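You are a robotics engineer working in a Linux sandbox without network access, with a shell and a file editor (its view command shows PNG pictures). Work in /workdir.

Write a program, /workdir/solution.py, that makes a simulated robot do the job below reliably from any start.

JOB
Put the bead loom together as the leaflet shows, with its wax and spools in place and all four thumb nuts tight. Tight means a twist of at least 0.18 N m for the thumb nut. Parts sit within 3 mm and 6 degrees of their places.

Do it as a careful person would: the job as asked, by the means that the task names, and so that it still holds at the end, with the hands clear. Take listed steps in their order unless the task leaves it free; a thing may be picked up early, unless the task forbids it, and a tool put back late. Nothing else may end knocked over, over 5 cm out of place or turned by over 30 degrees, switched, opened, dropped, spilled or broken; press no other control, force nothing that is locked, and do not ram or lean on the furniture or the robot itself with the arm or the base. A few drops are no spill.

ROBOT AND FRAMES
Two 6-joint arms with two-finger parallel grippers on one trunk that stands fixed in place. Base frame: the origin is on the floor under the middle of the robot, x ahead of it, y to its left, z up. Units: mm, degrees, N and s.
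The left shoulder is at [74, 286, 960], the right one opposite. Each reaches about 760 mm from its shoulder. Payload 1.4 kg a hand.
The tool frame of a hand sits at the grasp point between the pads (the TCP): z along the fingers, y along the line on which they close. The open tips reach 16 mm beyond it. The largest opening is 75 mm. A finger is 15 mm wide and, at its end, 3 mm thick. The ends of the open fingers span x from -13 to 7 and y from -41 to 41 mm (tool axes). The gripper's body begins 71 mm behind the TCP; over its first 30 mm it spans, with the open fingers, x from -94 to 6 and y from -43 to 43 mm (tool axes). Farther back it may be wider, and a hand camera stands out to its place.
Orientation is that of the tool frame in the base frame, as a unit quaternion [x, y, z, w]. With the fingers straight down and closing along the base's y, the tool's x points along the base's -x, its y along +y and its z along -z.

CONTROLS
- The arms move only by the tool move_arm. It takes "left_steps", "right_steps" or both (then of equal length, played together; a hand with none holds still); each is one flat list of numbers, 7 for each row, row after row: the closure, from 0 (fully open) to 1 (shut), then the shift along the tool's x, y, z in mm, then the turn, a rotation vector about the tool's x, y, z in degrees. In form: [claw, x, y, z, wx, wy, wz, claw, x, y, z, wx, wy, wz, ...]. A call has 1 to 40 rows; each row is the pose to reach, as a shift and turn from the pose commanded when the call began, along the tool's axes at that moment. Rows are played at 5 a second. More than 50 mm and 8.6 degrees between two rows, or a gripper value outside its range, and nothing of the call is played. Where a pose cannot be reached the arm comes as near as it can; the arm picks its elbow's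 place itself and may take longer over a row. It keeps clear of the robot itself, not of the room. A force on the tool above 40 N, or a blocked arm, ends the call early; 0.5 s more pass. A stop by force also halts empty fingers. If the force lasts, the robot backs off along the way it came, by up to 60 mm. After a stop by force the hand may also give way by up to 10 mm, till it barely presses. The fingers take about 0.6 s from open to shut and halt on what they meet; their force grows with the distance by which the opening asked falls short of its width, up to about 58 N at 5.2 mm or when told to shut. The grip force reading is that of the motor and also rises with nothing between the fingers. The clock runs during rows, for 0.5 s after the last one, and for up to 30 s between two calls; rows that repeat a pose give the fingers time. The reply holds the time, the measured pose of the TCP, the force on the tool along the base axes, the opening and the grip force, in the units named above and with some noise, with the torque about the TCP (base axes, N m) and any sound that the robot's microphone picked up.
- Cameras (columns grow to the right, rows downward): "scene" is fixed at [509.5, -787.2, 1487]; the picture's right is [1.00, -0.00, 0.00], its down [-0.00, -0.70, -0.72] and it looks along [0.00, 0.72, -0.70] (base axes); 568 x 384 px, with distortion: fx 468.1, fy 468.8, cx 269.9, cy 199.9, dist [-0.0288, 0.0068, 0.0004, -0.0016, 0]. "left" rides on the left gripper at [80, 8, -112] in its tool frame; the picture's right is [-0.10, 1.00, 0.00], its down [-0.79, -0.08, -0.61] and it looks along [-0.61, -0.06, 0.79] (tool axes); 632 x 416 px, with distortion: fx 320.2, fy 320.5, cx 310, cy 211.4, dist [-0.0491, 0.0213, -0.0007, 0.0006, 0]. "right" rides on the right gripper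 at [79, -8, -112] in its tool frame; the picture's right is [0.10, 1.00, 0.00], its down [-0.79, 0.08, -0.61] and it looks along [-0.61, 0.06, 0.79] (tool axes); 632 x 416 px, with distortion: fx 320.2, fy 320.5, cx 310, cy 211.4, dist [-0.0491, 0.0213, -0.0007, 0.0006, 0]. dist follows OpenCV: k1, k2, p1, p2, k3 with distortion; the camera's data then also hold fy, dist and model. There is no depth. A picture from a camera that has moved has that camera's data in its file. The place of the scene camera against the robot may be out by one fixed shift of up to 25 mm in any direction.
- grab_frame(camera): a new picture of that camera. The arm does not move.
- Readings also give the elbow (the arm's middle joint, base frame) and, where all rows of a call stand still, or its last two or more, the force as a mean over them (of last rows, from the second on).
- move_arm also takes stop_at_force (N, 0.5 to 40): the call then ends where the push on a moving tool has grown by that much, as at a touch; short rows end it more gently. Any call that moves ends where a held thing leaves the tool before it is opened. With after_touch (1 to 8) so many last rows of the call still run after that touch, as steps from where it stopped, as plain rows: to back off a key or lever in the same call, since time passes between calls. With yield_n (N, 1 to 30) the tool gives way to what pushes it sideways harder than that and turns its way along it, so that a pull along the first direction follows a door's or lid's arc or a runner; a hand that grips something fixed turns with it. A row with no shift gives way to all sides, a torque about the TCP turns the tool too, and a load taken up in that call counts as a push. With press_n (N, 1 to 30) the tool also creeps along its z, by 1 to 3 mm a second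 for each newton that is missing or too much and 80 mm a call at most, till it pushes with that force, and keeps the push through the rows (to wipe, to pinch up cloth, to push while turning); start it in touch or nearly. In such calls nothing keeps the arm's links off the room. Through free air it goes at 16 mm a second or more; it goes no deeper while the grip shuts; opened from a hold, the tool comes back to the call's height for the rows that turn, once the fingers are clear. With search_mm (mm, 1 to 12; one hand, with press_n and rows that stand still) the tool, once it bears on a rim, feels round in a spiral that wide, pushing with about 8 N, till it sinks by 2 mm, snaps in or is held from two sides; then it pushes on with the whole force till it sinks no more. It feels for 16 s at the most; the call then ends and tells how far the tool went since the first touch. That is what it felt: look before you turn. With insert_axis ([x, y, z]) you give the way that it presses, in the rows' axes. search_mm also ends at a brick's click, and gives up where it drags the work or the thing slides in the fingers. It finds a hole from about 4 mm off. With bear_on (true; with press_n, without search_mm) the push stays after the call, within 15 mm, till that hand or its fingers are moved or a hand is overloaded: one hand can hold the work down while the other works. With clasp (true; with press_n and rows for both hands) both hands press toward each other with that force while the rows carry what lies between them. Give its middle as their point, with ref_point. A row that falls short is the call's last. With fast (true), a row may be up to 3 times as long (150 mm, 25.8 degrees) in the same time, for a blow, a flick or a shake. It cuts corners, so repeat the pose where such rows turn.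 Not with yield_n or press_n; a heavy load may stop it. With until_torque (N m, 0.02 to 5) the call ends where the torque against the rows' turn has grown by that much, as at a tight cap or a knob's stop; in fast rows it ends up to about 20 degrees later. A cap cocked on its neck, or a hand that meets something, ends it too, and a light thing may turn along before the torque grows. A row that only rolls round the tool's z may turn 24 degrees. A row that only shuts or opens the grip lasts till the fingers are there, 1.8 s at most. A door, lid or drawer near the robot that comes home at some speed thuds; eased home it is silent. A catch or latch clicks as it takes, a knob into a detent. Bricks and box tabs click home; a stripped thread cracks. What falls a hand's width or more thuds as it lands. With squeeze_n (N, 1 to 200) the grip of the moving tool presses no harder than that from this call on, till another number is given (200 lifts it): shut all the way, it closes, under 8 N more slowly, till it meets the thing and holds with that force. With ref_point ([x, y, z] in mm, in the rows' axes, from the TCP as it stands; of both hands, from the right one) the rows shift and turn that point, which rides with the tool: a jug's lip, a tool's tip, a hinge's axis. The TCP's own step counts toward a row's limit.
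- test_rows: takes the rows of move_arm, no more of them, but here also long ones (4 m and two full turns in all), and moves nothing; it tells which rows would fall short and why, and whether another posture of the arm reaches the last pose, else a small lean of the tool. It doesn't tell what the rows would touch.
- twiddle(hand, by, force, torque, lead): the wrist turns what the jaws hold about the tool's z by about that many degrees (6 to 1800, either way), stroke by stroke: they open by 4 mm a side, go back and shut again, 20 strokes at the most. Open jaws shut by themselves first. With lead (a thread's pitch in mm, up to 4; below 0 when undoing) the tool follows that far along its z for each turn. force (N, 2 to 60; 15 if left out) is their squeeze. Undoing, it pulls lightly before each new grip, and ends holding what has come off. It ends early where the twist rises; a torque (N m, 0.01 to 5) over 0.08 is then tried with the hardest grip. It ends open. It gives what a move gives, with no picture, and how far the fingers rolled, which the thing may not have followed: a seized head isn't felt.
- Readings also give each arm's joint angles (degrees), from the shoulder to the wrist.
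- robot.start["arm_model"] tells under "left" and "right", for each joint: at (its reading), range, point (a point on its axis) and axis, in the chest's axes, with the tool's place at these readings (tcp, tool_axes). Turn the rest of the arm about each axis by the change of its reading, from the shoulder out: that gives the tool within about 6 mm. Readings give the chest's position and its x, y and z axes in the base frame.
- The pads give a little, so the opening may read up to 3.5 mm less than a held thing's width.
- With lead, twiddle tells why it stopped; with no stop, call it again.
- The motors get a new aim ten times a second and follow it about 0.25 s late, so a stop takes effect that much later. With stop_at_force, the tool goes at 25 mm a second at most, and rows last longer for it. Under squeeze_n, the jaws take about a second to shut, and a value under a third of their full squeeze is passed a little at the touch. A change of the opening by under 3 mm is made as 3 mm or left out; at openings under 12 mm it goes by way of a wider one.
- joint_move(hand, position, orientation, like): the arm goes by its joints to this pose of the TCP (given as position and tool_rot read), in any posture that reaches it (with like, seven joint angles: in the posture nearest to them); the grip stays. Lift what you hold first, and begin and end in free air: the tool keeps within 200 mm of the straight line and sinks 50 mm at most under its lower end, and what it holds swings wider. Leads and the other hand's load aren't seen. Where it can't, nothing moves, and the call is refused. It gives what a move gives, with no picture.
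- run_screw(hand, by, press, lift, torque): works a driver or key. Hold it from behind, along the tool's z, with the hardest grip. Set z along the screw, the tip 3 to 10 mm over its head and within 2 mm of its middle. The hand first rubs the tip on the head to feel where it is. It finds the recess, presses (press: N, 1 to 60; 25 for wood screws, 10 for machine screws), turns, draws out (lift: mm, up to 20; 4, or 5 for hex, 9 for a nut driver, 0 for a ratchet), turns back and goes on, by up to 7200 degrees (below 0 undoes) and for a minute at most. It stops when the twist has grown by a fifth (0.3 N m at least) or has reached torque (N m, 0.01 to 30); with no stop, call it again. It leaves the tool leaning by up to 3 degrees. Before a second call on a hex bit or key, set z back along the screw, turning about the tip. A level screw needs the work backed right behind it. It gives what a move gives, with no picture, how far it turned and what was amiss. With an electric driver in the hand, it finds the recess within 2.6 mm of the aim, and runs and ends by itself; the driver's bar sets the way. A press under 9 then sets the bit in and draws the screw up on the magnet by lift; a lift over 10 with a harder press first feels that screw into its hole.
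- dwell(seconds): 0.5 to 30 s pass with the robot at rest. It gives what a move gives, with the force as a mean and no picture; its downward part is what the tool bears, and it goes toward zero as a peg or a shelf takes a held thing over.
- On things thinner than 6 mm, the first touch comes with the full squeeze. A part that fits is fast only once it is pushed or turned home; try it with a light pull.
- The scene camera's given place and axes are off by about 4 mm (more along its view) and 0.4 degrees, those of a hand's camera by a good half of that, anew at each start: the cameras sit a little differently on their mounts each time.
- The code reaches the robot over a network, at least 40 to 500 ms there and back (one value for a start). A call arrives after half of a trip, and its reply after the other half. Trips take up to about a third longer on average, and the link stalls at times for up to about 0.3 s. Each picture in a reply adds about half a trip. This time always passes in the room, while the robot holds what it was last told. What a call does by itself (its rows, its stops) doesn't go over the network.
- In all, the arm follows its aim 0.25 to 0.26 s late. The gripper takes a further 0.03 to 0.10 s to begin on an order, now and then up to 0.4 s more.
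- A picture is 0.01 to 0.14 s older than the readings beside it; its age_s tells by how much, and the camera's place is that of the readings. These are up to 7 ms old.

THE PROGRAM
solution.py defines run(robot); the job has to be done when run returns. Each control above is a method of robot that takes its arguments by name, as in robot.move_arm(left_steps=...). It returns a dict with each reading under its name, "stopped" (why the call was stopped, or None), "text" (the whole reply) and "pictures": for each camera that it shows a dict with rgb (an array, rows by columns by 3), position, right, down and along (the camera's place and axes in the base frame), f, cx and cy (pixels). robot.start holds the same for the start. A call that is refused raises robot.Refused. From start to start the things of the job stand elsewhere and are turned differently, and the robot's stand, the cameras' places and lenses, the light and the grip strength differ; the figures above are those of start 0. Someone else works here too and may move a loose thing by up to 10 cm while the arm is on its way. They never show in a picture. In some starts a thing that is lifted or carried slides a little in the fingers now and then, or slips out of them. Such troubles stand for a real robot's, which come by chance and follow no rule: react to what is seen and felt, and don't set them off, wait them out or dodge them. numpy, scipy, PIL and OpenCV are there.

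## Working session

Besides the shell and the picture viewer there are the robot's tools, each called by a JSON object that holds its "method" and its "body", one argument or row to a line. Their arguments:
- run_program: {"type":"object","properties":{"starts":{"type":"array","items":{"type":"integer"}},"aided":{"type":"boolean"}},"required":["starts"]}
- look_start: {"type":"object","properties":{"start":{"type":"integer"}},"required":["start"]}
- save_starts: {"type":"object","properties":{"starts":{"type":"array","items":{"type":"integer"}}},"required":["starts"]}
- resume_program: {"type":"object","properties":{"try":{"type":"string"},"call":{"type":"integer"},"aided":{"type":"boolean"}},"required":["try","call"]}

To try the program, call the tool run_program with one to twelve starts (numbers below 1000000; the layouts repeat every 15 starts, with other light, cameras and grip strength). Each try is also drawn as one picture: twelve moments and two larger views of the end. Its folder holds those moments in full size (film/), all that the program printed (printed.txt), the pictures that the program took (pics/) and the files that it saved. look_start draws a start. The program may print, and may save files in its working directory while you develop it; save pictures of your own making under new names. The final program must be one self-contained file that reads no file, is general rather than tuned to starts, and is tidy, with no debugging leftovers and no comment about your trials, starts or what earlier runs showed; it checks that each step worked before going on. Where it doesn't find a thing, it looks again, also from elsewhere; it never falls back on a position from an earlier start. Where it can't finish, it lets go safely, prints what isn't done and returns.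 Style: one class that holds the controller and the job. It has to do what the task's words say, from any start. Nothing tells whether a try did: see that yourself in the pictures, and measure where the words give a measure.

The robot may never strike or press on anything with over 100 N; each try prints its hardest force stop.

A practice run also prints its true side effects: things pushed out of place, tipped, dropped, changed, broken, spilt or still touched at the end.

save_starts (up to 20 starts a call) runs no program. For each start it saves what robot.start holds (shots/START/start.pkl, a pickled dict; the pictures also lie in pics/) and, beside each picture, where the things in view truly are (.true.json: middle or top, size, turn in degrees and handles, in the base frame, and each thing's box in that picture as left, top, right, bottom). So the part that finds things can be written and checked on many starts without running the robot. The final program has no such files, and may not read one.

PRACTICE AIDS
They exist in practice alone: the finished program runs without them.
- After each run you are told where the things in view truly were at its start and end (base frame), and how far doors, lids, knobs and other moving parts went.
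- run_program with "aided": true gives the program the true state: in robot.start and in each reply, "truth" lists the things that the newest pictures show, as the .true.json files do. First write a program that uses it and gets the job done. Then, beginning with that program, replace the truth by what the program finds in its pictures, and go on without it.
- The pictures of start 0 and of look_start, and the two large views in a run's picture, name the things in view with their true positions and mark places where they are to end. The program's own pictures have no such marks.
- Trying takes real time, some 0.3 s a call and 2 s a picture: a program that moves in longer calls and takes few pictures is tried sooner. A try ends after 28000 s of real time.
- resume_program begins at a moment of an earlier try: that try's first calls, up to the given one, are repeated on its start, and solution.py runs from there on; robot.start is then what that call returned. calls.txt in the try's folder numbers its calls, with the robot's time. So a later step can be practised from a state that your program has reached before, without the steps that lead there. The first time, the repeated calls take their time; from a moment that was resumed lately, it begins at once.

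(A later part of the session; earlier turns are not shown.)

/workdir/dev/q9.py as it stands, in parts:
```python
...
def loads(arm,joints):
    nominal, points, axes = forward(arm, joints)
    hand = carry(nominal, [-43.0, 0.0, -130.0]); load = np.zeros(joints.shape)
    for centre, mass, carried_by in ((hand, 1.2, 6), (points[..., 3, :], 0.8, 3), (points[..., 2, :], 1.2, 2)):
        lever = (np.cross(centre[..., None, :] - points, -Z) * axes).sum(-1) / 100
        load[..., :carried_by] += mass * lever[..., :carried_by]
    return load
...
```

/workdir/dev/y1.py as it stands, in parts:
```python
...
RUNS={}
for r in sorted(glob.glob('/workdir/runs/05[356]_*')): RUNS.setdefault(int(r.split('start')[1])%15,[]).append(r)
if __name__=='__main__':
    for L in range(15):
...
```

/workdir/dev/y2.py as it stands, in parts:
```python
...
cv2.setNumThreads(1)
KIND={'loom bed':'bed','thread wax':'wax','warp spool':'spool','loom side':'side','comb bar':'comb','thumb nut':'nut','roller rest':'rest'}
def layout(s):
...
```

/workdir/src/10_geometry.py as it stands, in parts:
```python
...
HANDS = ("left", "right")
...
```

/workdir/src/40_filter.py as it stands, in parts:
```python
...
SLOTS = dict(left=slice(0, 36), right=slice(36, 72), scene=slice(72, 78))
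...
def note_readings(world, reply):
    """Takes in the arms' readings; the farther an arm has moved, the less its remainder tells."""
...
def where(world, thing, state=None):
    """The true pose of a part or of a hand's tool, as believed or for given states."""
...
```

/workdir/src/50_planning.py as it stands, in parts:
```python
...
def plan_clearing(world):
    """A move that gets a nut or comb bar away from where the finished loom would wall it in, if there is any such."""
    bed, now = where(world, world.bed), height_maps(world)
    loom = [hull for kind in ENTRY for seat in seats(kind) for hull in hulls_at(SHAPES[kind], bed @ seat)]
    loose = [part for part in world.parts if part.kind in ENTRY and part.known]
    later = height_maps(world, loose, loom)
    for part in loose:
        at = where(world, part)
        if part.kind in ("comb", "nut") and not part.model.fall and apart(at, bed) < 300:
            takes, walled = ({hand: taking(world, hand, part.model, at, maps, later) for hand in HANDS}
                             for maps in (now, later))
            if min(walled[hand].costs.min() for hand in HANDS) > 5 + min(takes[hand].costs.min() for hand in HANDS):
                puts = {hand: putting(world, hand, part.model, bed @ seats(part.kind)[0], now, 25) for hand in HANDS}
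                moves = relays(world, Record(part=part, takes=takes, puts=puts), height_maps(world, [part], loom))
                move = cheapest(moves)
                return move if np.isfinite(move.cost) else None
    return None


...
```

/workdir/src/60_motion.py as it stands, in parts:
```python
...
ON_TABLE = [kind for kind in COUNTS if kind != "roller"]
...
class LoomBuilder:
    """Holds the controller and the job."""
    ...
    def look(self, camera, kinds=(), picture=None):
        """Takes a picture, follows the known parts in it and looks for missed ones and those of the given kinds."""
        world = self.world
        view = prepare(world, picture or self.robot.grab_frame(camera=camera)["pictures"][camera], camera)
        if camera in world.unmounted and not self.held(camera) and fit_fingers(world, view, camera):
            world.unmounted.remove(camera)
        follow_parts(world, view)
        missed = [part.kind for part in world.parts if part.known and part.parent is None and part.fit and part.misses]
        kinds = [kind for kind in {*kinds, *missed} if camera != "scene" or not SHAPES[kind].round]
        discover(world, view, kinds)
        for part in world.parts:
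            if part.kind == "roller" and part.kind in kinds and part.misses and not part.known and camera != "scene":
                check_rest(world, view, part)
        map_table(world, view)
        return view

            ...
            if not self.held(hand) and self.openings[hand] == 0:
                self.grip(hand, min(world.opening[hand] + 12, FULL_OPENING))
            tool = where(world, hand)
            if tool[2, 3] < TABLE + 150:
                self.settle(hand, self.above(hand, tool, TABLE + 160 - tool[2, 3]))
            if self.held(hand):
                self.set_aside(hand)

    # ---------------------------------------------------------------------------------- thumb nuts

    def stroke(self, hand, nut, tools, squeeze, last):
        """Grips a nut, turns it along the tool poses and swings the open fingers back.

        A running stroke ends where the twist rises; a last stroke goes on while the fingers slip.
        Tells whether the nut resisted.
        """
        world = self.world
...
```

View /workdir/v/a.png

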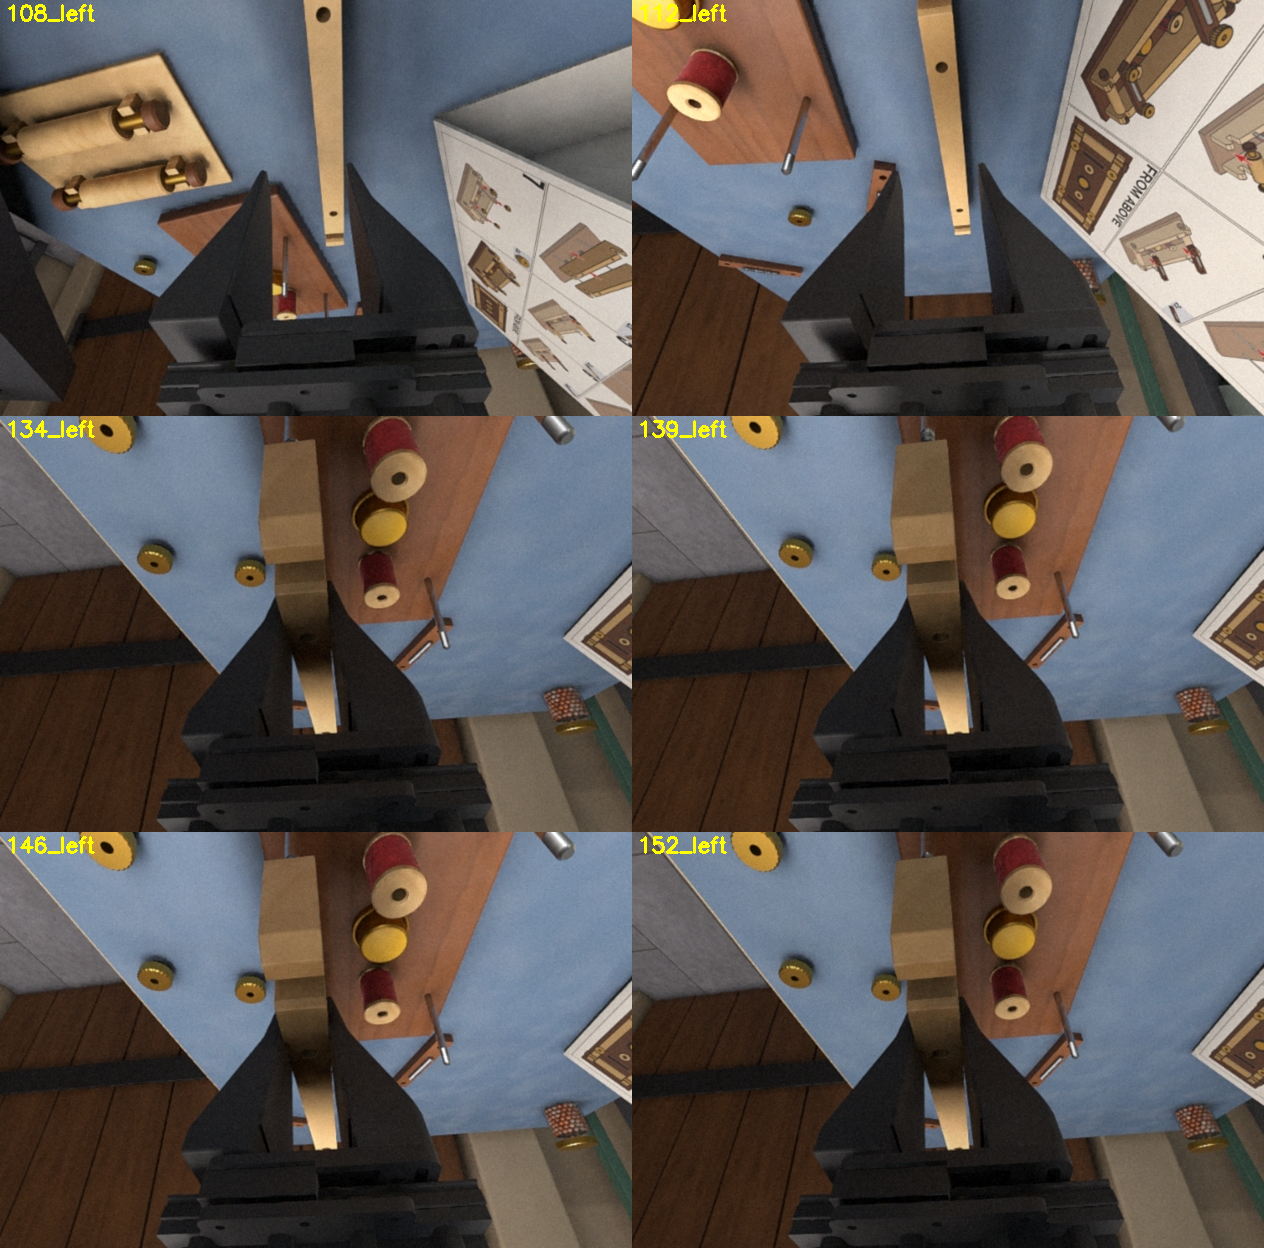

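```bash
cd /workdir; cat src/40_filter.py
```

```text
# --------------------------------------------------------------------------------------- filter

COUNTS = dict(bed=1, leaflet=1, rest=1, side=2, comb=2, roller=2, spool=2, wax=1, nut=4)
SLOTS = dict(left=slice(0, 36), right=slice(36, 72), scene=slice(72, 78))
# How a part may slide between the pads, in its own axes.
SLIDE = np.array([1.0, 0.15, 1.0, 0.3, 1.5, 0.3])
# How far a hand may stray from where it is believed to be.
STRAY = np.array([4.0, 4.0, 4.0, 1.0, 1.0, 1.0])
GROUND = np.array([[[x, y, TABLE] for y in range(-900, 901, 10)] for x in range(100, 1001, 10)])


def on_table(millimetres, degrees):
    """The spread of a part that stands level."""
    return np.array([millimetres, millimetres, 0.15, 0.05, 0.05, degrees])


def new_world(start):
    """All that is believed: the arms' and cameras' errors, then six numbers for each part's pose."""
    spread = np.r_[ARM_SPREAD, ARM_SPREAD, 15, 15, 15, 0.4, 0.4, 0.4, np.zeros(6 * sum(COUNTS.values()))]
    mean = np.r_[ARM_ERRORS, ARM_ERRORS, np.zeros(len(spread) - 2 * len(ARM_ERRORS))]
    world = Record(mean=mean, cov=np.diag(spread ** 2), arms={hand: read_arm(start, hand) for hand in HANDS},
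                   parts=[], fitted=[], read={}, opening={}, tints={}, mishaps=[], unmounted=list(HANDS),
                   bare=np.zeros(GROUND.shape[:2], bool))
    note_readings(world, start)
    world.first_read = dict(world.read)
    world.mounts = {hand: inverse(world.read[hand]) @ read_picture(start["pictures"][hand]).given for hand in HANDS}
    world.mounts["scene"] = read_picture(start["pictures"]["scene"]).given
    for kind, count in COUNTS.items():
        for _ in range(count):
            first = SLOTS["scene"].stop + 6 * len(world.parts)
            world.parts.append(Record(kind=kind, model=SHAPES[kind], slot=slice(first, first + 6), parent=None,
                                      base=np.eye(4), known=False, seen=False, fit=None, misses=0,
                                      dropped=False, turned=0.0, torque=0.0))
    world.bed, world.leaflet, world.rest = world.parts[:3]
    for hand in HANDS:
        trust_home(world, hand)
    return world


def trust_home(world, hand):
    """Takes in that an arm's errors nearly cancel where its hand hangs close in front of its shoulder."""
    arm = world.arms[hand]
    home = pose(pointing(0)[:3, :3], [300.0, arm.base[1], 985.0])
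    absorb(world, lambda state: true_tool(arm, state[..., SLOTS[hand]], home),
           Record(pose=home, curvature=np.diag([1, 1, 1, 0, 0, 0]) / 3.0 ** 2, slope=np.zeros(6)))


def note_readings(world, reply):
    """Takes in the arms' readings; the farther an arm has moved, the less its remainder tells."""
    for hand in HANDS:
        read = pose(Rotation.from_quat(reply[hand + "_tool_rot"]).as_matrix(), reply[hand + "_position"])
        way = untwist(inverse(world.read.get(hand, read)) @ read)
        kept = np.exp(-np.linalg.norm(way[:3]) / 250 - np.linalg.norm(way[3:]) / 50)
        slot = np.arange(len(world.mean))[SLOTS[hand]][REMAINDER]
        world.mean[slot] *= kept
        world.cov[slot] *= kept
        world.cov[:, slot] *= kept
        world.cov[slot, slot] += (1 - kept ** 2) * ARM_SPREAD[REMAINDER] ** 2
        world.read[hand], world.opening[hand] = read, reply[hand + "_grip_width"]


def where(world, thing, state=None):
    """The true pose of a part or of a hand's tool, as believed or for given states."""
    state = world.mean if state is None else state
    if thing is None:
        return np.eye(4)
    if isinstance(thing, str):
        return true_tool(world.arms[thing], state[..., SLOTS[thing]], world.read[thing])
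    return where(world, thing.parent, state) @ thing.base @ twist(state[..., thing.slot])


def seen_from(world, frame, thing):
    """The pose of a part or tool in the frame of another."""
    return inverse(where(world, frame)) @ where(world, thing)


def camera_pose(world, camera, state=None):
    """The true pose of a camera, as believed or for given states."""
    errors = (world.mean if state is None else state)[..., SLOTS[camera]]
    if camera == "scene":
        return world.mounts[camera] @ twist(errors)
    return where(world, camera, state) @ world.mounts[camera] @ twist(errors[..., MOUNT])


def to_camera(world, view):
    """What takes poses from the base frame into that of the view's camera."""
    return inverse(camera_pose(world, view.camera))


def in_view(world, view, thing, place=np.eye(4)):
    """The pose of a thing, or of a place on it, in the camera's frame, as a function of the state."""
    return lambda state: inverse(camera_pose(world, view.camera, state)) @ where(world, thing, state) @ place


def linearised(function, state):
    """A pose that depends on the state, and how it changes in its own axes (6 x n)."""
    poses = function(state + 0.001 * np.eye(len(state) + 1, len(state), -1))
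    return poses[0], untwist(inverse(poses[0]) @ poses[1:]).T / 0.001


def set_part(world, part, parent, base, spread):
    """Believes anew that a part has this pose in its parent's frame."""
    part.parent, part.base, part.known, part.misses = parent, base, True, 0
    world.mean[part.slot] = world.cov[part.slot] = world.cov[:, part.slot] = 0
    loosen(world, part, spread)


def loosen(world, part, spread):
    world.cov[part.slot, part.slot] += np.diag(np.square(spread))


def lose(world, part, last=None):
    """Gives up the belief in where a part is; its last place is kept as a hint."""
    set_part(world, part, None, where(world, part) if last is None else last, np.zeros(6))
    part.known, part.seen, part.misses, part.turned = False, False, 1, 0.0


def let_fall(world, part):
    """Believes that a part lies somewhere below, any way up."""
    lose(world, part)
    count_as_dropped(world, part.kind)


def count_as_dropped(world, kind):
    """From now on any unknown part of this kind is looked for as a dropped one."""
    for part in world.parts:
        part.dropped |= part.kind == kind and kind in ENTRY and not part.known


def hand_over(world, part, parent):
    """From now on the part moves with another parent; what is known of its pose is kept."""
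    base, rates = linearised(lambda state: inverse(where(world, parent, state)) @ where(world, part, state), world.mean)
    world.cov[part.slot] = rates @ world.cov
    world.cov[:, part.slot] = world.cov @ rates.T
    part.parent, part.base, world.mean[part.slot] = parent, base, 0


def stand_on_table(world, part):
    """Believes that a part which has been set down stands level on the table."""
    at = where(world, part)
    set_part(world, part, None, standing(*at[:2, 3], heading(at)) @ part.model.resting,
             on_table(4.0, 0.1 if part.model.round else 3.0))


def fit_in(world, part, seat):
    """From now on the part sits on the bed and, unless it is a nut yet to be turned, counts as a piece of it."""
    set_part(world, part, world.bed, seat, [0.6, 0.6, 0.4, 0.2, 0.2, 0.2])
    if part.kind != "nut" or part.turned:
        world.parts = [other for other in world.parts if other is not part]
        world.fitted.append(part)
        world.bed.model = joined(world.bed.model, part.model, seat)


def absorb(world, relative, fit, limit=np.inf, bias=np.zeros(6)):
    """Takes in a match that may be off by the bias, unless its surprise is over the limit; tells whether it did."""
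    state = world.mean
    for _ in range(3):
        predicted, rates = linearised(relative, state)
        miss = untwist(inverse(fit.pose) @ predicted) + rates @ (world.mean - state)
        spread = rates @ world.cov @ rates.T + np.outer(bias, bias)
        softened = np.linalg.inv(np.eye(6) + fit.curvature @ spread)
        pull = softened @ (fit.slope - fit.curvature @ miss)
        state = world.mean + world.cov @ rates.T @ pull
    if pull @ spread @ pull > limit:
        return False
    world.mean = state
    world.cov = world.cov - world.cov @ rates.T @ softened @ fit.curvature @ rates @ world.cov
    world.cov = (world.cov + world.cov.T) / 2
    return True


def fit_fingers(world, view, hand):
    """Finds how the camera sits on its mount from where it sees its own fingers."""
    def relative(state):
        return inverse(world.mounts[hand] @ twist(state[..., SLOTS[hand]][..., MOUNT]))

    placed, rates = linearised(relative, world.mean)
    fit = match(unmasked(view), finger_shape(world.opening[hand]), placed, rates @ world.cov @ rates.T, [])
    return bool(fit and fit.support > 0.45 and absorb(world, relative, fit))


def prepare(world, picture, camera):
    """A picture with its colours sorted, and the hands and their platform masked out."""
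    view = read_picture(picture)
    view.camera = camera
    if camera in HANDS:
        world.read[camera] = view.given @ inverse(world.mounts[camera])
    back = inverse(camera_pose(world, camera))
    hulls = [carry(back @ where(world, hand), hull) for hand in HANDS for hull in hand_hulls(world.opening[hand])]
    view.blocked = cv2.dilate(silhouette(view, hulls + [carry(back, PLATFORM_TOP)]), np.ones((5, 5), np.uint8)) > 0
    if camera not in world.tints:
        world.tints[camera] = table_tint(view, inverse(back))
    sort_colours(view, world.tints[camera])
    return view


def map_table(world, view):
    """Notes where the view shows the bare table."""
    camera, ground = camera_pose(world, view.camera), GROUND.reshape(-1, 3)
    pixels = project(view, carry(inverse(camera), ground))
    seen = np.flatnonzero(in_sight(view, pixels) & (unit(camera[:3, 3] - ground)[:, 2] > 0.45))
    columns, rows = np.round(pixels[seen]).astype(int).T
    world.bare.flat[seen] |= view.colours["table"][rows, columns] > 0.9


def match_part(world, view, part, leeway):
    """Matches a part where it is believed to be, give or take the leeway."""
    def box(model, at):
        pixels = project(view, carry(at, model.corners))
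        return pixels.min(axis=0) - 15, pixels.max(axis=0) + 15

    placed, rates = linearised(in_view(world, view, part), world.mean)
    back, (low, high), others = to_camera(world, view), box(part.model, placed), []
    for other in world.parts:
        if other.known and other is not part:
            at = back @ where(world, other)
            first, last = box(other.model, at)
            if (first < high).all() and (last > low).all():
                others.append((other.model, at, part.parent not in HANDS and other.parent not in HANDS))
    search = "edges" if part.parent is not None or part.dropped or (part is world.bed and world.fitted) else "colours"
    return match(view, part.model, placed, rates @ world.cov @ rates.T + np.diag(np.square(leeway)), others, search)


def align_colours(world, view):
    """Where the camera's place among the parts is much in doubt, lays them all at once on the picture's colours."""
    parts = [part for part in world.parts if part.known and part.parent not in HANDS]
    if len(parts) < 2:
        return
    relative = in_view(world, view, parts[0])
    placed, rates = linearised(relative, world.mean)
    spread = rates @ world.cov @ rates.T
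    if np.trace(spread[:3, :3]) < 12.0 ** 2:
        return
    layout = [(part.model, seen_from(world, parts[0], part)) for part in parts]
    placed = placed @ twist(coarse_search(placed, spread, lambda poses, _: sum(
        colour_fit(view, model, poses @ at).score for model, at in layout)))
    agreeing = [carry(at, model.inside) for model, at in layout if colour_fit(view, model, placed @ at).score > 0.4]
    if len(agreeing) > 1:
        points = np.vstack(agreeing)
        change = pixel_change(view, placed, points[in_sight(view, project(view, carry(placed, points)))]).reshape(-1, 6)
        curvature = change.T @ change / len(change) / 2.0 ** 2
        absorb(world, relative, Record(pose=placed, curvature=curvature, slope=np.zeros(6)))


def align_edges(world, view, parts):
    """Where the edges of the parts in a hand's view fit badly, tries whether all fit after one shift of the hand."""
    back, fixed = to_camera(world, view), [part for part in parts if part.parent not in HANDS]
    solids = [(part.model, back @ where(world, part)) for part in parts]
    edges = [(visible_edges(view, model, at, solids, 7.0), at)
             for part, (model, at) in zip(parts, solids) if part.parent not in HANDS]
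    if sum(len(found[0]) for found, _ in edges) < 60:
        return
    placed = back @ where(world, view.camera)
    points = np.vstack([carry(inverse(placed) @ at, found[0]) for found, at in edges])
    normals = np.vstack([found[2] for found, _ in edges])
    before = edge_fit(view, placed, points, normals, 2)
    if before > 0.52:
        return
    relative = in_view(world, view, fixed[0], seen_from(world, fixed[0], view.camera))
    rates = linearised(relative, world.mean)[1]
    change = edge_search(view, placed, points, normals, rates @ world.cov @ rates.T + np.diag(np.square(STRAY)))
    placed = placed @ twist(change)
    if edge_fit(view, placed, points, normals, 2) > max(before + 0.08, 0.42):
        slopes = np.einsum("na,nai->ni", normals, pixel_change(view, placed, points))
        fit = Record(pose=placed, curvature=slopes.T @ slopes / len(slopes), slope=np.zeros(6))
        if not absorb(world, relative, fit, limit=9):
            slot = np.arange(len(world.mean))[SLOTS[view.camera]][REMAINDER]
            world.cov[slot, slot] += np.square(STRAY)
            absorb(world, relative, fit)


def depth_error(part, slid):
    """How far off a held part may look along the line of sight; a nut seen edge on tells next to nothing."""
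    sight = unit(inverse(part.fit.pose)[:3, 3])
    edge_on = part.kind == "nut" and sight[2] < 0.75 and not slid
    return np.r_[sight * (12 if edge_on else 4 if part.model.round else 1), 0, 0, 0]


def follow_load(world, view, part):
    """Measures how a part sits in the hand: as before, unless it fits clearly better after a slide."""
    trials = [(doubt, match_part(world, view, part, doubt * SLIDE)) for doubt in (0.3, 2.0, 5.0)]
    trials = [(doubt, fit) for doubt, fit in trials if fit]
    if trials:
        usual = trials[0][1].count
        scores = [fit.support * min(fit.count / usual, 1) ** 0.5 - 0.012 * doubt for doubt, fit in trials]
        doubt, part.fit = trials[np.argmax(scores)]
        part.seen = part.fit.support > 0.33 and colour_fit(view, part.model, part.fit.pose).bare < 0.3
        if part.seen:
            loosen(world, part, doubt * SLIDE)
            absorb(world, in_view(world, view, part), part.fit, bias=depth_error(part, slid=doubt > 1))


def follow_parts(world, view):
    """Matches all known parts that the view should show, the largest first."""
    def area(part):
        hulls = hulls_at(part.model, to_camera(world, view) @ where(world, part))
        return np.count_nonzero(silhouette(view, hulls) & ~view.blocked) if part.known else 0

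    align_colours(world, view)
    by_size = sorted(((area(part), part) for part in world.parts), key=lambda item: -item[0])
    if view.camera in HANDS:
        align_edges(world, view, [part for size, part in by_size if size >= 60 and part is not world.leaflet])
    for size, part in by_size:
        part.seen, part.fit = False, None
        if part.parent == view.camera:
            follow_load(world, view, part)
        if size < 60 or part.parent == view.camera or part is world.leaflet:
            part.seen |= part.known and part is world.leaflet
            continue
        leeway = STRAY if part.parent in HANDS else on_table(0.8, 0.5)
        relative, part.fit = in_view(world, view, part), match_part(world, view, part, leeway)
        if not part.fit:
            continue
        colours = colour_fit(view, part.model, part.fit.pose)
        if part.fit.support > 0.3 and colours.bare < 0.3:
            if not absorb(world, relative, part.fit, limit=16):
                loosen(world, part, 2 * leeway)
                absorb(world, relative, part.fit)
            part.seen, part.misses = True, 0
        elif colours.seen > 0.5 and (colours.bare > 0.3 or part.fit.support < 0.2):
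            part.misses += 1


def candidates(world, view, model, taken):
    """Where the view shows such a part on the table, outside the taken pixels."""
    kind, found = model.kind, []
    for place in likely_places(view, camera_pose(world, view.camera), model, taken):
        if kind in ("bed", "rest") and abs(wrap(heading(place) - heading(where(world, getattr(world, kind))))) > 90:
            place = place @ turn(Z, 180.0)
        placed, rates = linearised(in_view(world, view, None, place), world.mean)
        spread = rates @ world.cov @ rates.T + np.diag(on_table(3 + model.body[0] / 12, 5.0) ** 2)
        back = to_camera(world, view)
        others = [(part.model, back @ where(world, part), False) for part in world.parts if part.seen]
        fit = match(view, model, placed, spread, others, "colours")
        if fit:
            colours = colour_fit(view, model, fit.pose)
            whole = colours.seen > (0.55 if kind in ("bed", "leaflet") else 0.85)
            distinct = kind == "leaflet" or (colours.other > 0.7 and colours.table > 0.35 and colours.bare < 0.15)
            if whole and distinct and fit.support > 0.5 and colours.own > 0.5:
                found.append(Record(model=model, place=place, fit=fit, quality=fit.support + colours.score))
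    return found


def discover(world, view, kinds):
    """Looks for parts that aren't known yet, or aren't where they were believed to be."""
    def taken():
        back = to_camera(world, view)
        hulls = [hull for part in world.parts if part.seen for hull in hulls_at(part.model, back @ where(world, part))]
        return cv2.dilate(silhouette(view, hulls), np.ones((3, 3), np.uint8)) > 0

    def owner(find):
        free = [p for p in world.parts if p.kind == find.model.kind and not (p.seen or p.dropped or p.parent in HANDS)]
        away = {id(p): apart(where(world, p), find.place) for p in free if p.known}
        close = [p for p in free if p.known and away[id(p)] < 20 + p.model.body[1]]
        missed = [p for p in free if p.known and p.misses and away[id(p)] < 150]
        return min(close or missed or [p for p in free if not p.known], key=lambda p: away.get(id(p), 0), default=None)

    for group in (["bed"], ["leaflet"], ["rest"], ["side"], ["comb", "roller"], ["spool", "wax", "nut"]):
        if not any(p.kind in group and p.kind in kinds and not (p.seen or p.dropped) for p in world.parts):
            continue
        models = [world.bed.model if kind == "bed" else SHAPES[kind]
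                  for kind in group if kind in kinds or kind != "roller"]
        finds = [find for model in models for find in candidates(world, view, model, taken())]
        for find in sorted(finds, key=lambda find: -find.quality):
            covered = silhouette(view, [carry(find.fit.pose, hull) for hull in find.model.hulls]) > 0
            part = owner(find)
            if part is None or taken()[covered].mean() > 0.4:
                continue
            set_part(world, part, None, find.place, on_table(40.0, 0.1 if part.model.round else 15.0))
            absorb(world, in_view(world, view, part), find.fit)
            part.seen, part.fit = True, find.fit


def check_rest(world, view, roller):
    """Looks whether a lost roller lies on the rest."""
    last = where(world, roller)
    for slot in vacant(world, "roller", world.rest, REST_SLOTS):
        set_part(world, roller, world.rest, slot, [3.0, 1.0, 0.7, 0.3, 0.5, 0.5])
        fit = match_part(world, view, roller, np.zeros(6))
        colours = fit and colour_fit(view, roller.model, fit.pose)
        if fit and fit.count > 40 and fit.support > 0.42 and colours.own > 0.5 and colours.seen > 0.6:
            return absorb(world, in_view(world, view, roller), fit)
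    lose(world, roller, last)
```

```bash
cd /workdir/dev; cat > rs.py <<'E'
"""rs.py RUN [last call] [v]: replays the survey's pictures"""
from y1 import *
def load(r): return pickle.loads(b''.join(open(f,'rb').read() for f in sorted(glob.glob(f'{r}/log.pkl*'))))[0]
KIND={'loom bed':'bed','thread wax':'wax','warp spool':'spool','loom side':'side','comb bar':'comb','thumb nut':'nut','roller rest':'rest'}
def survey_log(r):
    c='/tmp/sv/'+os.path.basename(r)+'.pkl'; os.makedirs('/tmp/sv',exist_ok=True)
    if not os.path.exists(c):
        log=load(r); n=next(i for i,l in enumerate(log) if l[1].get('camera')=='scene'); pickle.dump(log[:n+1],open(c,'wb'))
    return pickle.load(open(c,'rb'))
def replay(r,verbose=False):
    log=survey_log(r); b=LoomBuilder(Record(start=log[0][2])); w=b.world; truth={}
    for l in log:
        for t in l[2].get('truth') or []:
            if t['name'] in KIND: truth.setdefault(KIND[t['name']],[]).append(t['centre'][:2])
    def err(p): d=where(w,p)[:2,3]-np.array(truth.get(p.kind,[where(w,p)[:2,3]])); return d[np.argmin(np.linalg.norm(d,axis=1))]
    def look(i,cam,p):
        p=dict(p)
        if np.asarray(p['rgb']).ndim<3: p['rgb']=cv2.imdecode(p['rgb'],1)
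        b.look(cam,ON_TABLE,p)
        if verbose: print(i,cam,'scene',w.mean[SLOTS['scene']],' '.join('%s%s%s(%d,%d)'%(p.kind[:3],'%.0f'%(100*p.fit.support) if p.fit else '','' if p.seen else '!',*err(p)) for p in w.parts if p.known))
    for cam in ('scene',*HANDS): look(0,cam,log[0][2]['pictures'][cam])
    for i,(n,k,rep) in enumerate(log[1:],1):
        if n=='grab_frame': look(i,k['camera'],rep['pictures'][k['camera']])
        else: note_readings(w,rep)
    return b,{p.kind+str(i):err(p) for i,p in enumerate(w.parts) if p.known and p.kind!='leaflet'}
if __name__=='__main__': replay(glob.glob('/workdir/runs/'+sys.argv[1]+'*')[0],True)
E
python3 rs.py 069_start190
```

```text
0 scene scene [ 1.2  2.8 16.4  0.5 -0.5  0.1] lea83(0,0) sid75(3,10) sid54(7,10) com74(1,12) com74(2,11)
0 left scene [-7.6 30.6 10.6  0.3 -0.6  0. ] bed70(17,-13) lea(0,0) sid15!(-29,19) sid10!(-25,19) com23!(-31,22) com12!(-30,20) spo69(-2,-22) wax76(-1,-17) nut75(6,-5) nut72(11,-3)
0 right scene [-11.6  33.3  10.1   0.2  -0.7   0. ] bed65(15,-8) lea(0,0) sid14!(-32,23) sid3!(-29,24) com!(-35,26) com29!(-33,24) spo!(-1,-19) spo75(2,-13) wax76(0,-14) nut73(5,-3) nut69(10,0) nut70(8,-8) nut68(4,-20)
3 left scene [-13.6  38.    9.1   0.2  -0.7  -0. ] bed74(12,-4) lea(0,0) sid31!(-38,25) sid14!(-35,26) com!(-40,28) com!(-39,27) spo!(1,-14) spo!(1,-9) wax!(-1,-10) nut!(4,0) nut76(7,1) nut77(6,-5) nut!(2,-15)
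5 left scene [-13.9  50.3   6.6   0.2  -0.7  -0.2] bed75(6,-5) lea(0,0) sid15!(-52,25) sid24!(-49,25) com78(6,-11) com!(-53,27) spo69(6,-9) spo70(5,-7) wax76(5,-9) nut74(4,-6) nut76(4,-5) nut76(5,-7) nut71(6,-8)
7 left scene [-13.9  52.1   6.2   0.2  -0.7  -0.2] bed72(5,-5) lea(0,0) sid27!(-54,25) sid73(3,-4) com!(7,-10) com!(-55,27) spo!(7,-9) spo!(5,-7) wax!(6,-9) nut!(4,-7) nut!(3,-7) nut!(4,-7) nut!(7,-7)
10 right scene [-14.4  52.5   6.1   0.1  -0.7  -0.2] bed73(4,-4) lea(0,0) res61(1,-5) sid!(-55,26) sid76(2,-3) com!(6,-8) com23!(-55,27) spo69(6,-7) spo72(5,-6) wax72(5,-8) nut73(3,-6) nut72(2,-6) nut74(4,-6) nut74(6,-6)
12 right scene [-14.9  52.8   6.1   0.1  -0.7  -0.2] bed71(4,-4) lea(0,0) res!(1,-4) sid19!(-55,26) sid!(2,-3) com72(6,-7) com21!(-56,28) spo!(5,-6) spo72(4,-5) wax77(5,-7) nut72(3,-5) nut63(2,-5) nut73(3,-5) nut!(5,-6)
14 right scene [-14.9  52.8   6.1   0.1  -0.7  -0.2] bed74(4,-4) lea(0,0) res!(1,-4) sid6!(-55,26) sid!(2,-3) com!(6,-8) com78(6,-4) spo73(5,-7) spo72(4,-5) wax75(5,-7) nut72(3,-5) nut!(2,-5) nut71(3,-5) nut75(6,-6)
16 scene scene [-8.5 58.3  2.7  0.  -0.6 -0. ] bed72(-60,19) lea(0,0) res3!(1,-4) sid76(-62,18) sid75(-59,19) com72(-64,20) com74(-63,19) spo0!(6,-6) spo0!(5,-4) wax32(6,-6) nut0!(3,-5) nut0!(2,-5) nut6!(4,-5) nut0!(6,-5)
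```

```bash
cd /workdir; cat src/40_filter.py
```

```text
# --------------------------------------------------------------------------------------- filter

COUNTS = dict(bed=1, leaflet=1, rest=1, side=2, comb=2, roller=2, spool=2, wax=1, nut=4)
SLOTS = dict(left=slice(0, 36), right=slice(36, 72), scene=slice(72, 78))
# How a part may slide between the pads, in its own axes.
SLIDE = np.array([1.0, 0.15, 1.0, 0.3, 1.5, 0.3])
# How far a hand may stray from where it is believed to be.
STRAY = np.array([4.0, 4.0, 4.0, 1.0, 1.0, 1.0])
GROUND = np.array([[[x, y, TABLE] for y in range(-900, 901, 10)] for x in range(100, 1001, 10)])


def on_table(millimetres, degrees):
    """The spread of a part that stands level."""
    return np.array([millimetres, millimetres, 0.15, 0.05, 0.05, degrees])


def new_world(start):
    """All that is believed: the arms' and cameras' errors, then six numbers for each part's pose."""
    spread = np.r_[ARM_SPREAD, ARM_SPREAD, 15, 15, 15, 0.4, 0.4, 0.4, np.zeros(6 * sum(COUNTS.values()))]
    mean = np.r_[ARM_ERRORS, ARM_ERRORS, np.zeros(len(spread) - 2 * len(ARM_ERRORS))]
    world = Record(mean=mean, cov=np.diag(spread ** 2), arms={hand: read_arm(start, hand) for hand in HANDS},
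                   parts=[], fitted=[], read={}, opening={}, tints={}, mishaps=[], unmounted=list(HANDS),
                   bare=np.zeros(GROUND.shape[:2], bool))
    note_readings(world, start)
    world.first_read = dict(world.read)
    world.mounts = {hand: inverse(world.read[hand]) @ read_picture(start["pictures"][hand]).given for hand in HANDS}
    world.mounts["scene"] = read_picture(start["pictures"]["scene"]).given
    for kind, count in COUNTS.items():
        for _ in range(count):
            first = SLOTS["scene"].stop + 6 * len(world.parts)
            world.parts.append(Record(kind=kind, model=SHAPES[kind], slot=slice(first, first + 6), parent=None,
                                      base=np.eye(4), known=False, seen=False, fit=None, misses=0,
                                      dropped=False, turned=0.0, torque=0.0))
    world.bed, world.leaflet, world.rest = world.parts[:3]
    for hand in HANDS:
        trust_home(world, hand)
    return world


def trust_home(world, hand):
    """Takes in that an arm's errors nearly cancel where its hand hangs close in front of its shoulder."""
    arm = world.arms[hand]
    home = pose(pointing(0)[:3, :3], [300.0, arm.base[1], 985.0])
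    absorb(world, lambda state: true_tool(arm, state[..., SLOTS[hand]], home),
           Record(pose=home, curvature=np.diag([1, 1, 1, 0, 0, 0]) / 3.0 ** 2, slope=np.zeros(6)))


def note_readings(world, reply):
    """Takes in the arms' readings; the farther an arm has moved, the less its remainder tells."""
    for hand in HANDS:
        read = pose(Rotation.from_quat(reply[hand + "_tool_rot"]).as_matrix(), reply[hand + "_position"])
        way = untwist(inverse(world.read.get(hand, read)) @ read)
        kept = np.exp(-np.linalg.norm(way[:3]) / 250 - np.linalg.norm(way[3:]) / 50)
        slot = np.arange(len(world.mean))[SLOTS[hand]][REMAINDER]
        world.mean[slot] *= kept
        world.cov[slot] *= kept
        world.cov[:, slot] *= kept
        world.cov[slot, slot] += (1 - kept ** 2) * ARM_SPREAD[REMAINDER] ** 2
        world.read[hand], world.opening[hand] = read, reply[hand + "_grip_width"]


def where(world, thing, state=None):
    """The true pose of a part or of a hand's tool, as believed or for given states."""
    state = world.mean if state is None else state
    if thing is None:
        return np.eye(4)
    if isinstance(thing, str):
        return true_tool(world.arms[thing], state[..., SLOTS[thing]], world.read[thing])
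    return where(world, thing.parent, state) @ thing.base @ twist(state[..., thing.slot])


def seen_from(world, frame, thing):
    """The pose of a part or tool in the frame of another."""
    return inverse(where(world, frame)) @ where(world, thing)


def camera_pose(world, camera, state=None):
    """The true pose of a camera, as believed or for given states."""
    errors = (world.mean if state is None else state)[..., SLOTS[camera]]
    if camera == "scene":
        return world.mounts[camera] @ twist(errors)
    return where(world, camera, state) @ world.mounts[camera] @ twist(errors[..., MOUNT])


def to_camera(world, view):
    """What takes poses from the base frame into that of the view's camera."""
    return inverse(camera_pose(world, view.camera))


def in_view(world, view, thing, place=np.eye(4)):
    """The pose of a thing, or of a place on it, in the camera's frame, as a function of the state."""
    return lambda state: inverse(camera_pose(world, view.camera, state)) @ where(world, thing, state) @ place


def linearised(function, state):
    """A pose that depends on the state, and how it changes in its own axes (6 x n)."""
    poses = function(state + 0.001 * np.eye(len(state) + 1, len(state), -1))
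    return poses[0], untwist(inverse(poses[0]) @ poses[1:]).T / 0.001


def set_part(world, part, parent, base, spread):
    """Believes anew that a part has this pose in its parent's frame."""
    part.parent, part.base, part.known, part.misses = parent, base, True, 0
    world.mean[part.slot] = world.cov[part.slot] = world.cov[:, part.slot] = 0
    loosen(world, part, spread)


def loosen(world, part, spread):
    world.cov[part.slot, part.slot] += np.diag(np.square(spread))


def lose(world, part, last=None):
    """Gives up the belief in where a part is; its last place is kept as a hint."""
    set_part(world, part, None, where(world, part) if last is None else last, np.zeros(6))
    part.known, part.seen, part.misses, part.turned = False, False, 1, 0.0


def let_fall(world, part):
    """Believes that a part lies somewhere below, any way up."""
    lose(world, part)
    count_as_dropped(world, part.kind)


def count_as_dropped(world, kind):
    """From now on any unknown part of this kind is looked for as a dropped one."""
    for part in world.parts:
        part.dropped |= part.kind == kind and kind in ENTRY and not part.known


def hand_over(world, part, parent):
    """From now on the part moves with another parent; what is known of its pose is kept."""
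    base, rates = linearised(lambda state: inverse(where(world, parent, state)) @ where(world, part, state), world.mean)
    world.cov[part.slot] = rates @ world.cov
    world.cov[:, part.slot] = world.cov @ rates.T
    part.parent, part.base, world.mean[part.slot] = parent, base, 0


def stand_on_table(world, part):
    """Believes that a part which has been set down stands level on the table."""
    at = where(world, part)
    set_part(world, part, None, standing(*at[:2, 3], heading(at)) @ part.model.resting,
             on_table(4.0, 0.1 if part.model.round else 3.0))


def fit_in(world, part, seat):
    """From now on the part sits on the bed and, unless it is a nut yet to be turned, counts as a piece of it."""
    set_part(world, part, world.bed, seat, [0.6, 0.6, 0.4, 0.2, 0.2, 0.2])
    if part.kind != "nut" or part.turned:
        world.parts = [other for other in world.parts if other is not part]
        world.fitted.append(part)
        world.bed.model = joined(world.bed.model, part.model, seat)


def absorb(world, relative, fit, limit=np.inf, bias=np.zeros(6)):
    """Takes in a match that may be off by the bias, unless its surprise is over the limit; tells whether it did."""
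    state = world.mean
    for _ in range(3):
        predicted, rates = linearised(relative, state)
        miss = untwist(inverse(fit.pose) @ predicted) + rates @ (world.mean - state)
        spread = rates @ world.cov @ rates.T + np.outer(bias, bias)
        softened = np.linalg.inv(np.eye(6) + fit.curvature @ spread)
        pull = softened @ (fit.slope - fit.curvature @ miss)
        state = world.mean + world.cov @ rates.T @ pull
    if pull @ spread @ pull > limit:
        return False
    world.mean = state
    world.cov = world.cov - world.cov @ rates.T @ softened @ fit.curvature @ rates @ world.cov
    world.cov = (world.cov + world.cov.T) / 2
    return True


def fit_fingers(world, view, hand):
    """Finds how the camera sits on its mount from where it sees its own fingers."""
    def relative(state):
        return inverse(world.mounts[hand] @ twist(state[..., SLOTS[hand]][..., MOUNT]))

    placed, rates = linearised(relative, world.mean)
    fit = match(unmasked(view), finger_shape(world.opening[hand]), placed, rates @ world.cov @ rates.T, [])
    return bool(fit and fit.support > 0.45 and absorb(world, relative, fit))


def prepare(world, picture, camera):
    """A picture with its colours sorted, and the hands and their platform masked out."""
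    view = read_picture(picture)
    view.camera = camera
    if camera in HANDS:
        world.read[camera] = view.given @ inverse(world.mounts[camera])
    back = inverse(camera_pose(world, camera))
    hulls = [carry(back @ where(world, hand), hull) for hand in HANDS for hull in hand_hulls(world.opening[hand])]
    view.blocked = cv2.dilate(silhouette(view, hulls + [carry(back, PLATFORM_TOP)]), np.ones((5, 5), np.uint8)) > 0
    if camera not in world.tints:
        world.tints[camera] = table_tint(view, inverse(back))
    sort_colours(view, world.tints[camera])
    return view


def map_table(world, view):
    """Notes where the view shows the bare table."""
    camera, ground = camera_pose(world, view.camera), GROUND.reshape(-1, 3)
    pixels = project(view, carry(inverse(camera), ground))
    seen = np.flatnonzero(in_sight(view, pixels) & (unit(camera[:3, 3] - ground)[:, 2] > 0.45))
    columns, rows = np.round(pixels[seen]).astype(int).T
    world.bare.flat[seen] |= view.colours["table"][rows, columns] > 0.9


def match_part(world, view, part, leeway):
    """Matches a part where it is believed to be, give or take the leeway."""
    def box(model, at):
        pixels = project(view, carry(at, model.corners))
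        return pixels.min(axis=0) - 15, pixels.max(axis=0) + 15

    placed, rates = linearised(in_view(world, view, part), world.mean)
    back, (low, high), others = to_camera(world, view), box(part.model, placed), []
    for other in world.parts:
        if other.known and other is not part:
            at = back @ where(world, other)
            first, last = box(other.model, at)
            if (first < high).all() and (last > low).all():
                others.append((other.model, at, part.parent not in HANDS and other.parent not in HANDS))
    search = "edges" if part.parent is not None or part.dropped or (part is world.bed and world.fitted) else "colours"
    return match(view, part.model, placed, rates @ world.cov @ rates.T + np.diag(np.square(leeway)), others, search)


def align_colours(world, view):
    """Where the camera's place among the parts is much in doubt, lays them all at once on the picture's colours."""
    parts = [part for part in world.parts if part.known and part.parent not in HANDS]
    if len(parts) < 2:
        return
    relative = in_view(world, view, parts[0])
    placed, rates = linearised(relative, world.mean)
    spread = rates @ world.cov @ rates.T
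    if np.trace(spread[:3, :3]) < 12.0 ** 2:
        return
    layout = [(part.model, seen_from(world, parts[0], part)) for part in parts]
    placed = placed @ twist(coarse_search(placed, spread, lambda poses, _: sum(
        colour_fit(view, model, poses @ at).score for model, at in layout)))
    agreeing = [carry(at, model.inside) for model, at in layout if colour_fit(view, model, placed @ at).score > 0.4]
    if len(agreeing) > 1:
        points = np.vstack(agreeing)
        change = pixel_change(view, placed, points[in_sight(view, project(view, carry(placed, points)))]).reshape(-1, 6)
        curvature = change.T @ change / len(change) / 2.0 ** 2
        absorb(world, relative, Record(pose=placed, curvature=curvature, slope=np.zeros(6)))


def align_edges(world, view, parts):
    """Where the edges of the parts in a hand's view fit badly, tries whether all fit after one shift of the hand."""
    back, fixed = to_camera(world, view), [part for part in parts if part.parent not in HANDS]
    solids = [(part.model, back @ where(world, part)) for part in parts]
    edges = [(visible_edges(view, model, at, solids, 7.0), at)
             for part, (model, at) in zip(parts, solids) if part.parent not in HANDS]
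    if sum(len(found[0]) for found, _ in edges) < 60:
        return
    placed = back @ where(world, view.camera)
    points = np.vstack([carry(inverse(placed) @ at, found[0]) for found, at in edges])
    normals = np.vstack([found[2] for found, _ in edges])
    before = edge_fit(view, placed, points, normals, 2)
    if before > 0.52:
        return
    relative = in_view(world, view, fixed[0], seen_from(world, fixed[0], view.camera))
    rates = linearised(relative, world.mean)[1]
    change = edge_search(view, placed, points, normals, rates @ world.cov @ rates.T + np.diag(np.square(STRAY)))
    placed = placed @ twist(change)
    if edge_fit(view, placed, points, normals, 2) > max(before + 0.08, 0.42):
        slopes = np.einsum("na,nai->ni", normals, pixel_change(view, placed, points))
        fit = Record(pose=placed, curvature=slopes.T @ slopes / len(slopes), slope=np.zeros(6))
        if not absorb(world, relative, fit, limit=9):
            slot = np.arange(len(world.mean))[SLOTS[view.camera]][REMAINDER]
            world.cov[slot, slot] += np.square(STRAY)
            absorb(world, relative, fit)


def depth_error(part, slid):
    """How far off a held part may look along the line of sight; a nut seen edge on tells next to nothing."""
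    sight = unit(inverse(part.fit.pose)[:3, 3])
    edge_on = part.kind == "nut" and sight[2] < 0.75 and not slid
    return np.r_[sight * (12 if edge_on else 4 if part.model.round else 1), 0, 0, 0]


def follow_load(world, view, part):
    """Measures how a part sits in the hand: as before, unless it fits clearly better after a slide."""
    trials = [(doubt, match_part(world, view, part, doubt * SLIDE)) for doubt in (0.3, 2.0, 5.0)]
    trials = [(doubt, fit) for doubt, fit in trials if fit]
    if trials:
        usual = trials[0][1].count
        scores = [fit.support * min(fit.count / usual, 1) ** 0.5 - 0.012 * doubt for doubt, fit in trials]
        doubt, part.fit = trials[np.argmax(scores)]
        part.seen = part.fit.support > 0.33 and colour_fit(view, part.model, part.fit.pose).bare < 0.3
        if part.seen:
            loosen(world, part, doubt * SLIDE)
            absorb(world, in_view(world, view, part), part.fit, bias=depth_error(part, slid=doubt > 1))


def follow_parts(world, view):
    """Matches all known parts that the view should show, the largest first."""
    def area(part):
        hulls = hulls_at(part.model, to_camera(world, view) @ where(world, part))
        return np.count_nonzero(silhouette(view, hulls) & ~view.blocked) if part.known else 0

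    align_colours(world, view)
    by_size = sorted(((area(part), part) for part in world.parts), key=lambda item: -item[0])
    if view.camera in HANDS:
        align_edges(world, view, [part for size, part in by_size if size >= 60 and part is not world.leaflet])
    for size, part in by_size:
        part.seen, part.fit = False, None
        if part.parent == view.camera:
            follow_load(world, view, part)
        if size < 60 or part.parent == view.camera or part is world.leaflet:
            part.seen |= part.known and part is world.leaflet
            continue
        leeway = STRAY if part.parent in HANDS else on_table(0.8, 0.5)
        relative, part.fit = in_view(world, view, part), match_part(world, view, part, leeway)
        if not part.fit:
            continue
        colours = colour_fit(view, part.model, part.fit.pose)
        if part.fit.support > 0.3 and colours.bare < 0.3:
            if not absorb(world, relative, part.fit, limit=16):
                loosen(world, part, 2 * leeway)
                absorb(world, relative, part.fit)
            part.seen, part.misses = True, 0
        elif colours.seen > 0.5 and (colours.bare > 0.3 or part.fit.support < 0.2):
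            part.misses += 1


def candidates(world, view, model, taken):
    """Where the view shows such a part on the table, outside the taken pixels."""
    kind, found = model.kind, []
    for place in likely_places(view, camera_pose(world, view.camera), model, taken):
        if kind in ("bed", "rest") and abs(wrap(heading(place) - heading(where(world, getattr(world, kind))))) > 90:
            place = place @ turn(Z, 180.0)
        placed, rates = linearised(in_view(world, view, None, place), world.mean)
        spread = rates @ world.cov @ rates.T + np.diag(on_table(3 + model.body[0] / 12, 5.0) ** 2)
        back = to_camera(world, view)
        others = [(part.model, back @ where(world, part), False) for part in world.parts if part.seen]
        fit = match(view, model, placed, spread, others, "colours")
        if fit:
            colours = colour_fit(view, model, fit.pose)
            whole = colours.seen > (0.55 if kind in ("bed", "leaflet") else 0.85)
            distinct = kind == "leaflet" or (colours.other > 0.7 and colours.table > 0.35 and colours.bare < 0.15)
            if whole and distinct and fit.support > 0.5 and colours.own > 0.5:
                found.append(Record(model=model, place=place, fit=fit, quality=fit.support + colours.score))
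    return found


def discover(world, view, kinds):
    """Looks for parts that aren't known yet, or aren't where they were believed to be."""
    def taken():
        back = to_camera(world, view)
        hulls = [hull for part in world.parts if part.seen for hull in hulls_at(part.model, back @ where(world, part))]
        return cv2.dilate(silhouette(view, hulls), np.ones((3, 3), np.uint8)) > 0

    def owner(find):
        free = [p for p in world.parts if p.kind == find.model.kind and not (p.seen or p.dropped or p.parent in HANDS)]
        away = {id(p): apart(where(world, p), find.place) for p in free if p.known}
        close = [p for p in free if p.known and away[id(p)] < 20 + p.model.body[1]]
        missed = [p for p in free if p.known and p.misses and away[id(p)] < 150]
        return min(close or missed or [p for p in free if not p.known], key=lambda p: away.get(id(p), 0), default=None)

    for group in (["bed"], ["leaflet"], ["rest"], ["side"], ["comb", "roller"], ["spool", "wax", "nut"]):
        if not any(p.kind in group and p.kind in kinds and not (p.seen or p.dropped) for p in world.parts):
            continue
        models = [world.bed.model if kind == "bed" else SHAPES[kind]
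                  for kind in group if kind in kinds or kind != "roller"]
        finds = [find for model in models for find in candidates(world, view, model, taken())]
        for find in sorted(finds, key=lambda find: -find.quality):
            covered = silhouette(view, [carry(find.fit.pose, hull) for hull in find.model.hulls]) > 0
            part = owner(find)
            if part is None or taken()[covered].mean() > 0.4:
                continue
            set_part(world, part, None, find.place, on_table(40.0, 0.1 if part.model.round else 15.0))
            absorb(world, in_view(world, view, part), find.fit)
            part.seen, part.fit = True, find.fit


def check_rest(world, view, roller):
    """Looks whether a lost roller lies on the rest."""
    last = where(world, roller)
    for slot in vacant(world, "roller", world.rest, REST_SLOTS):
        set_part(world, roller, world.rest, slot, [3.0, 1.0, 0.7, 0.3, 0.5, 0.5])
        fit = match_part(world, view, roller, np.zeros(6))
        colours = fit and colour_fit(view, roller.model, fit.pose)
        if fit and fit.count > 40 and fit.support > 0.42 and colours.own > 0.5 and colours.seen > 0.6:
            return absorb(world, in_view(world, view, roller), fit)
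    lose(world, roller, last)
```

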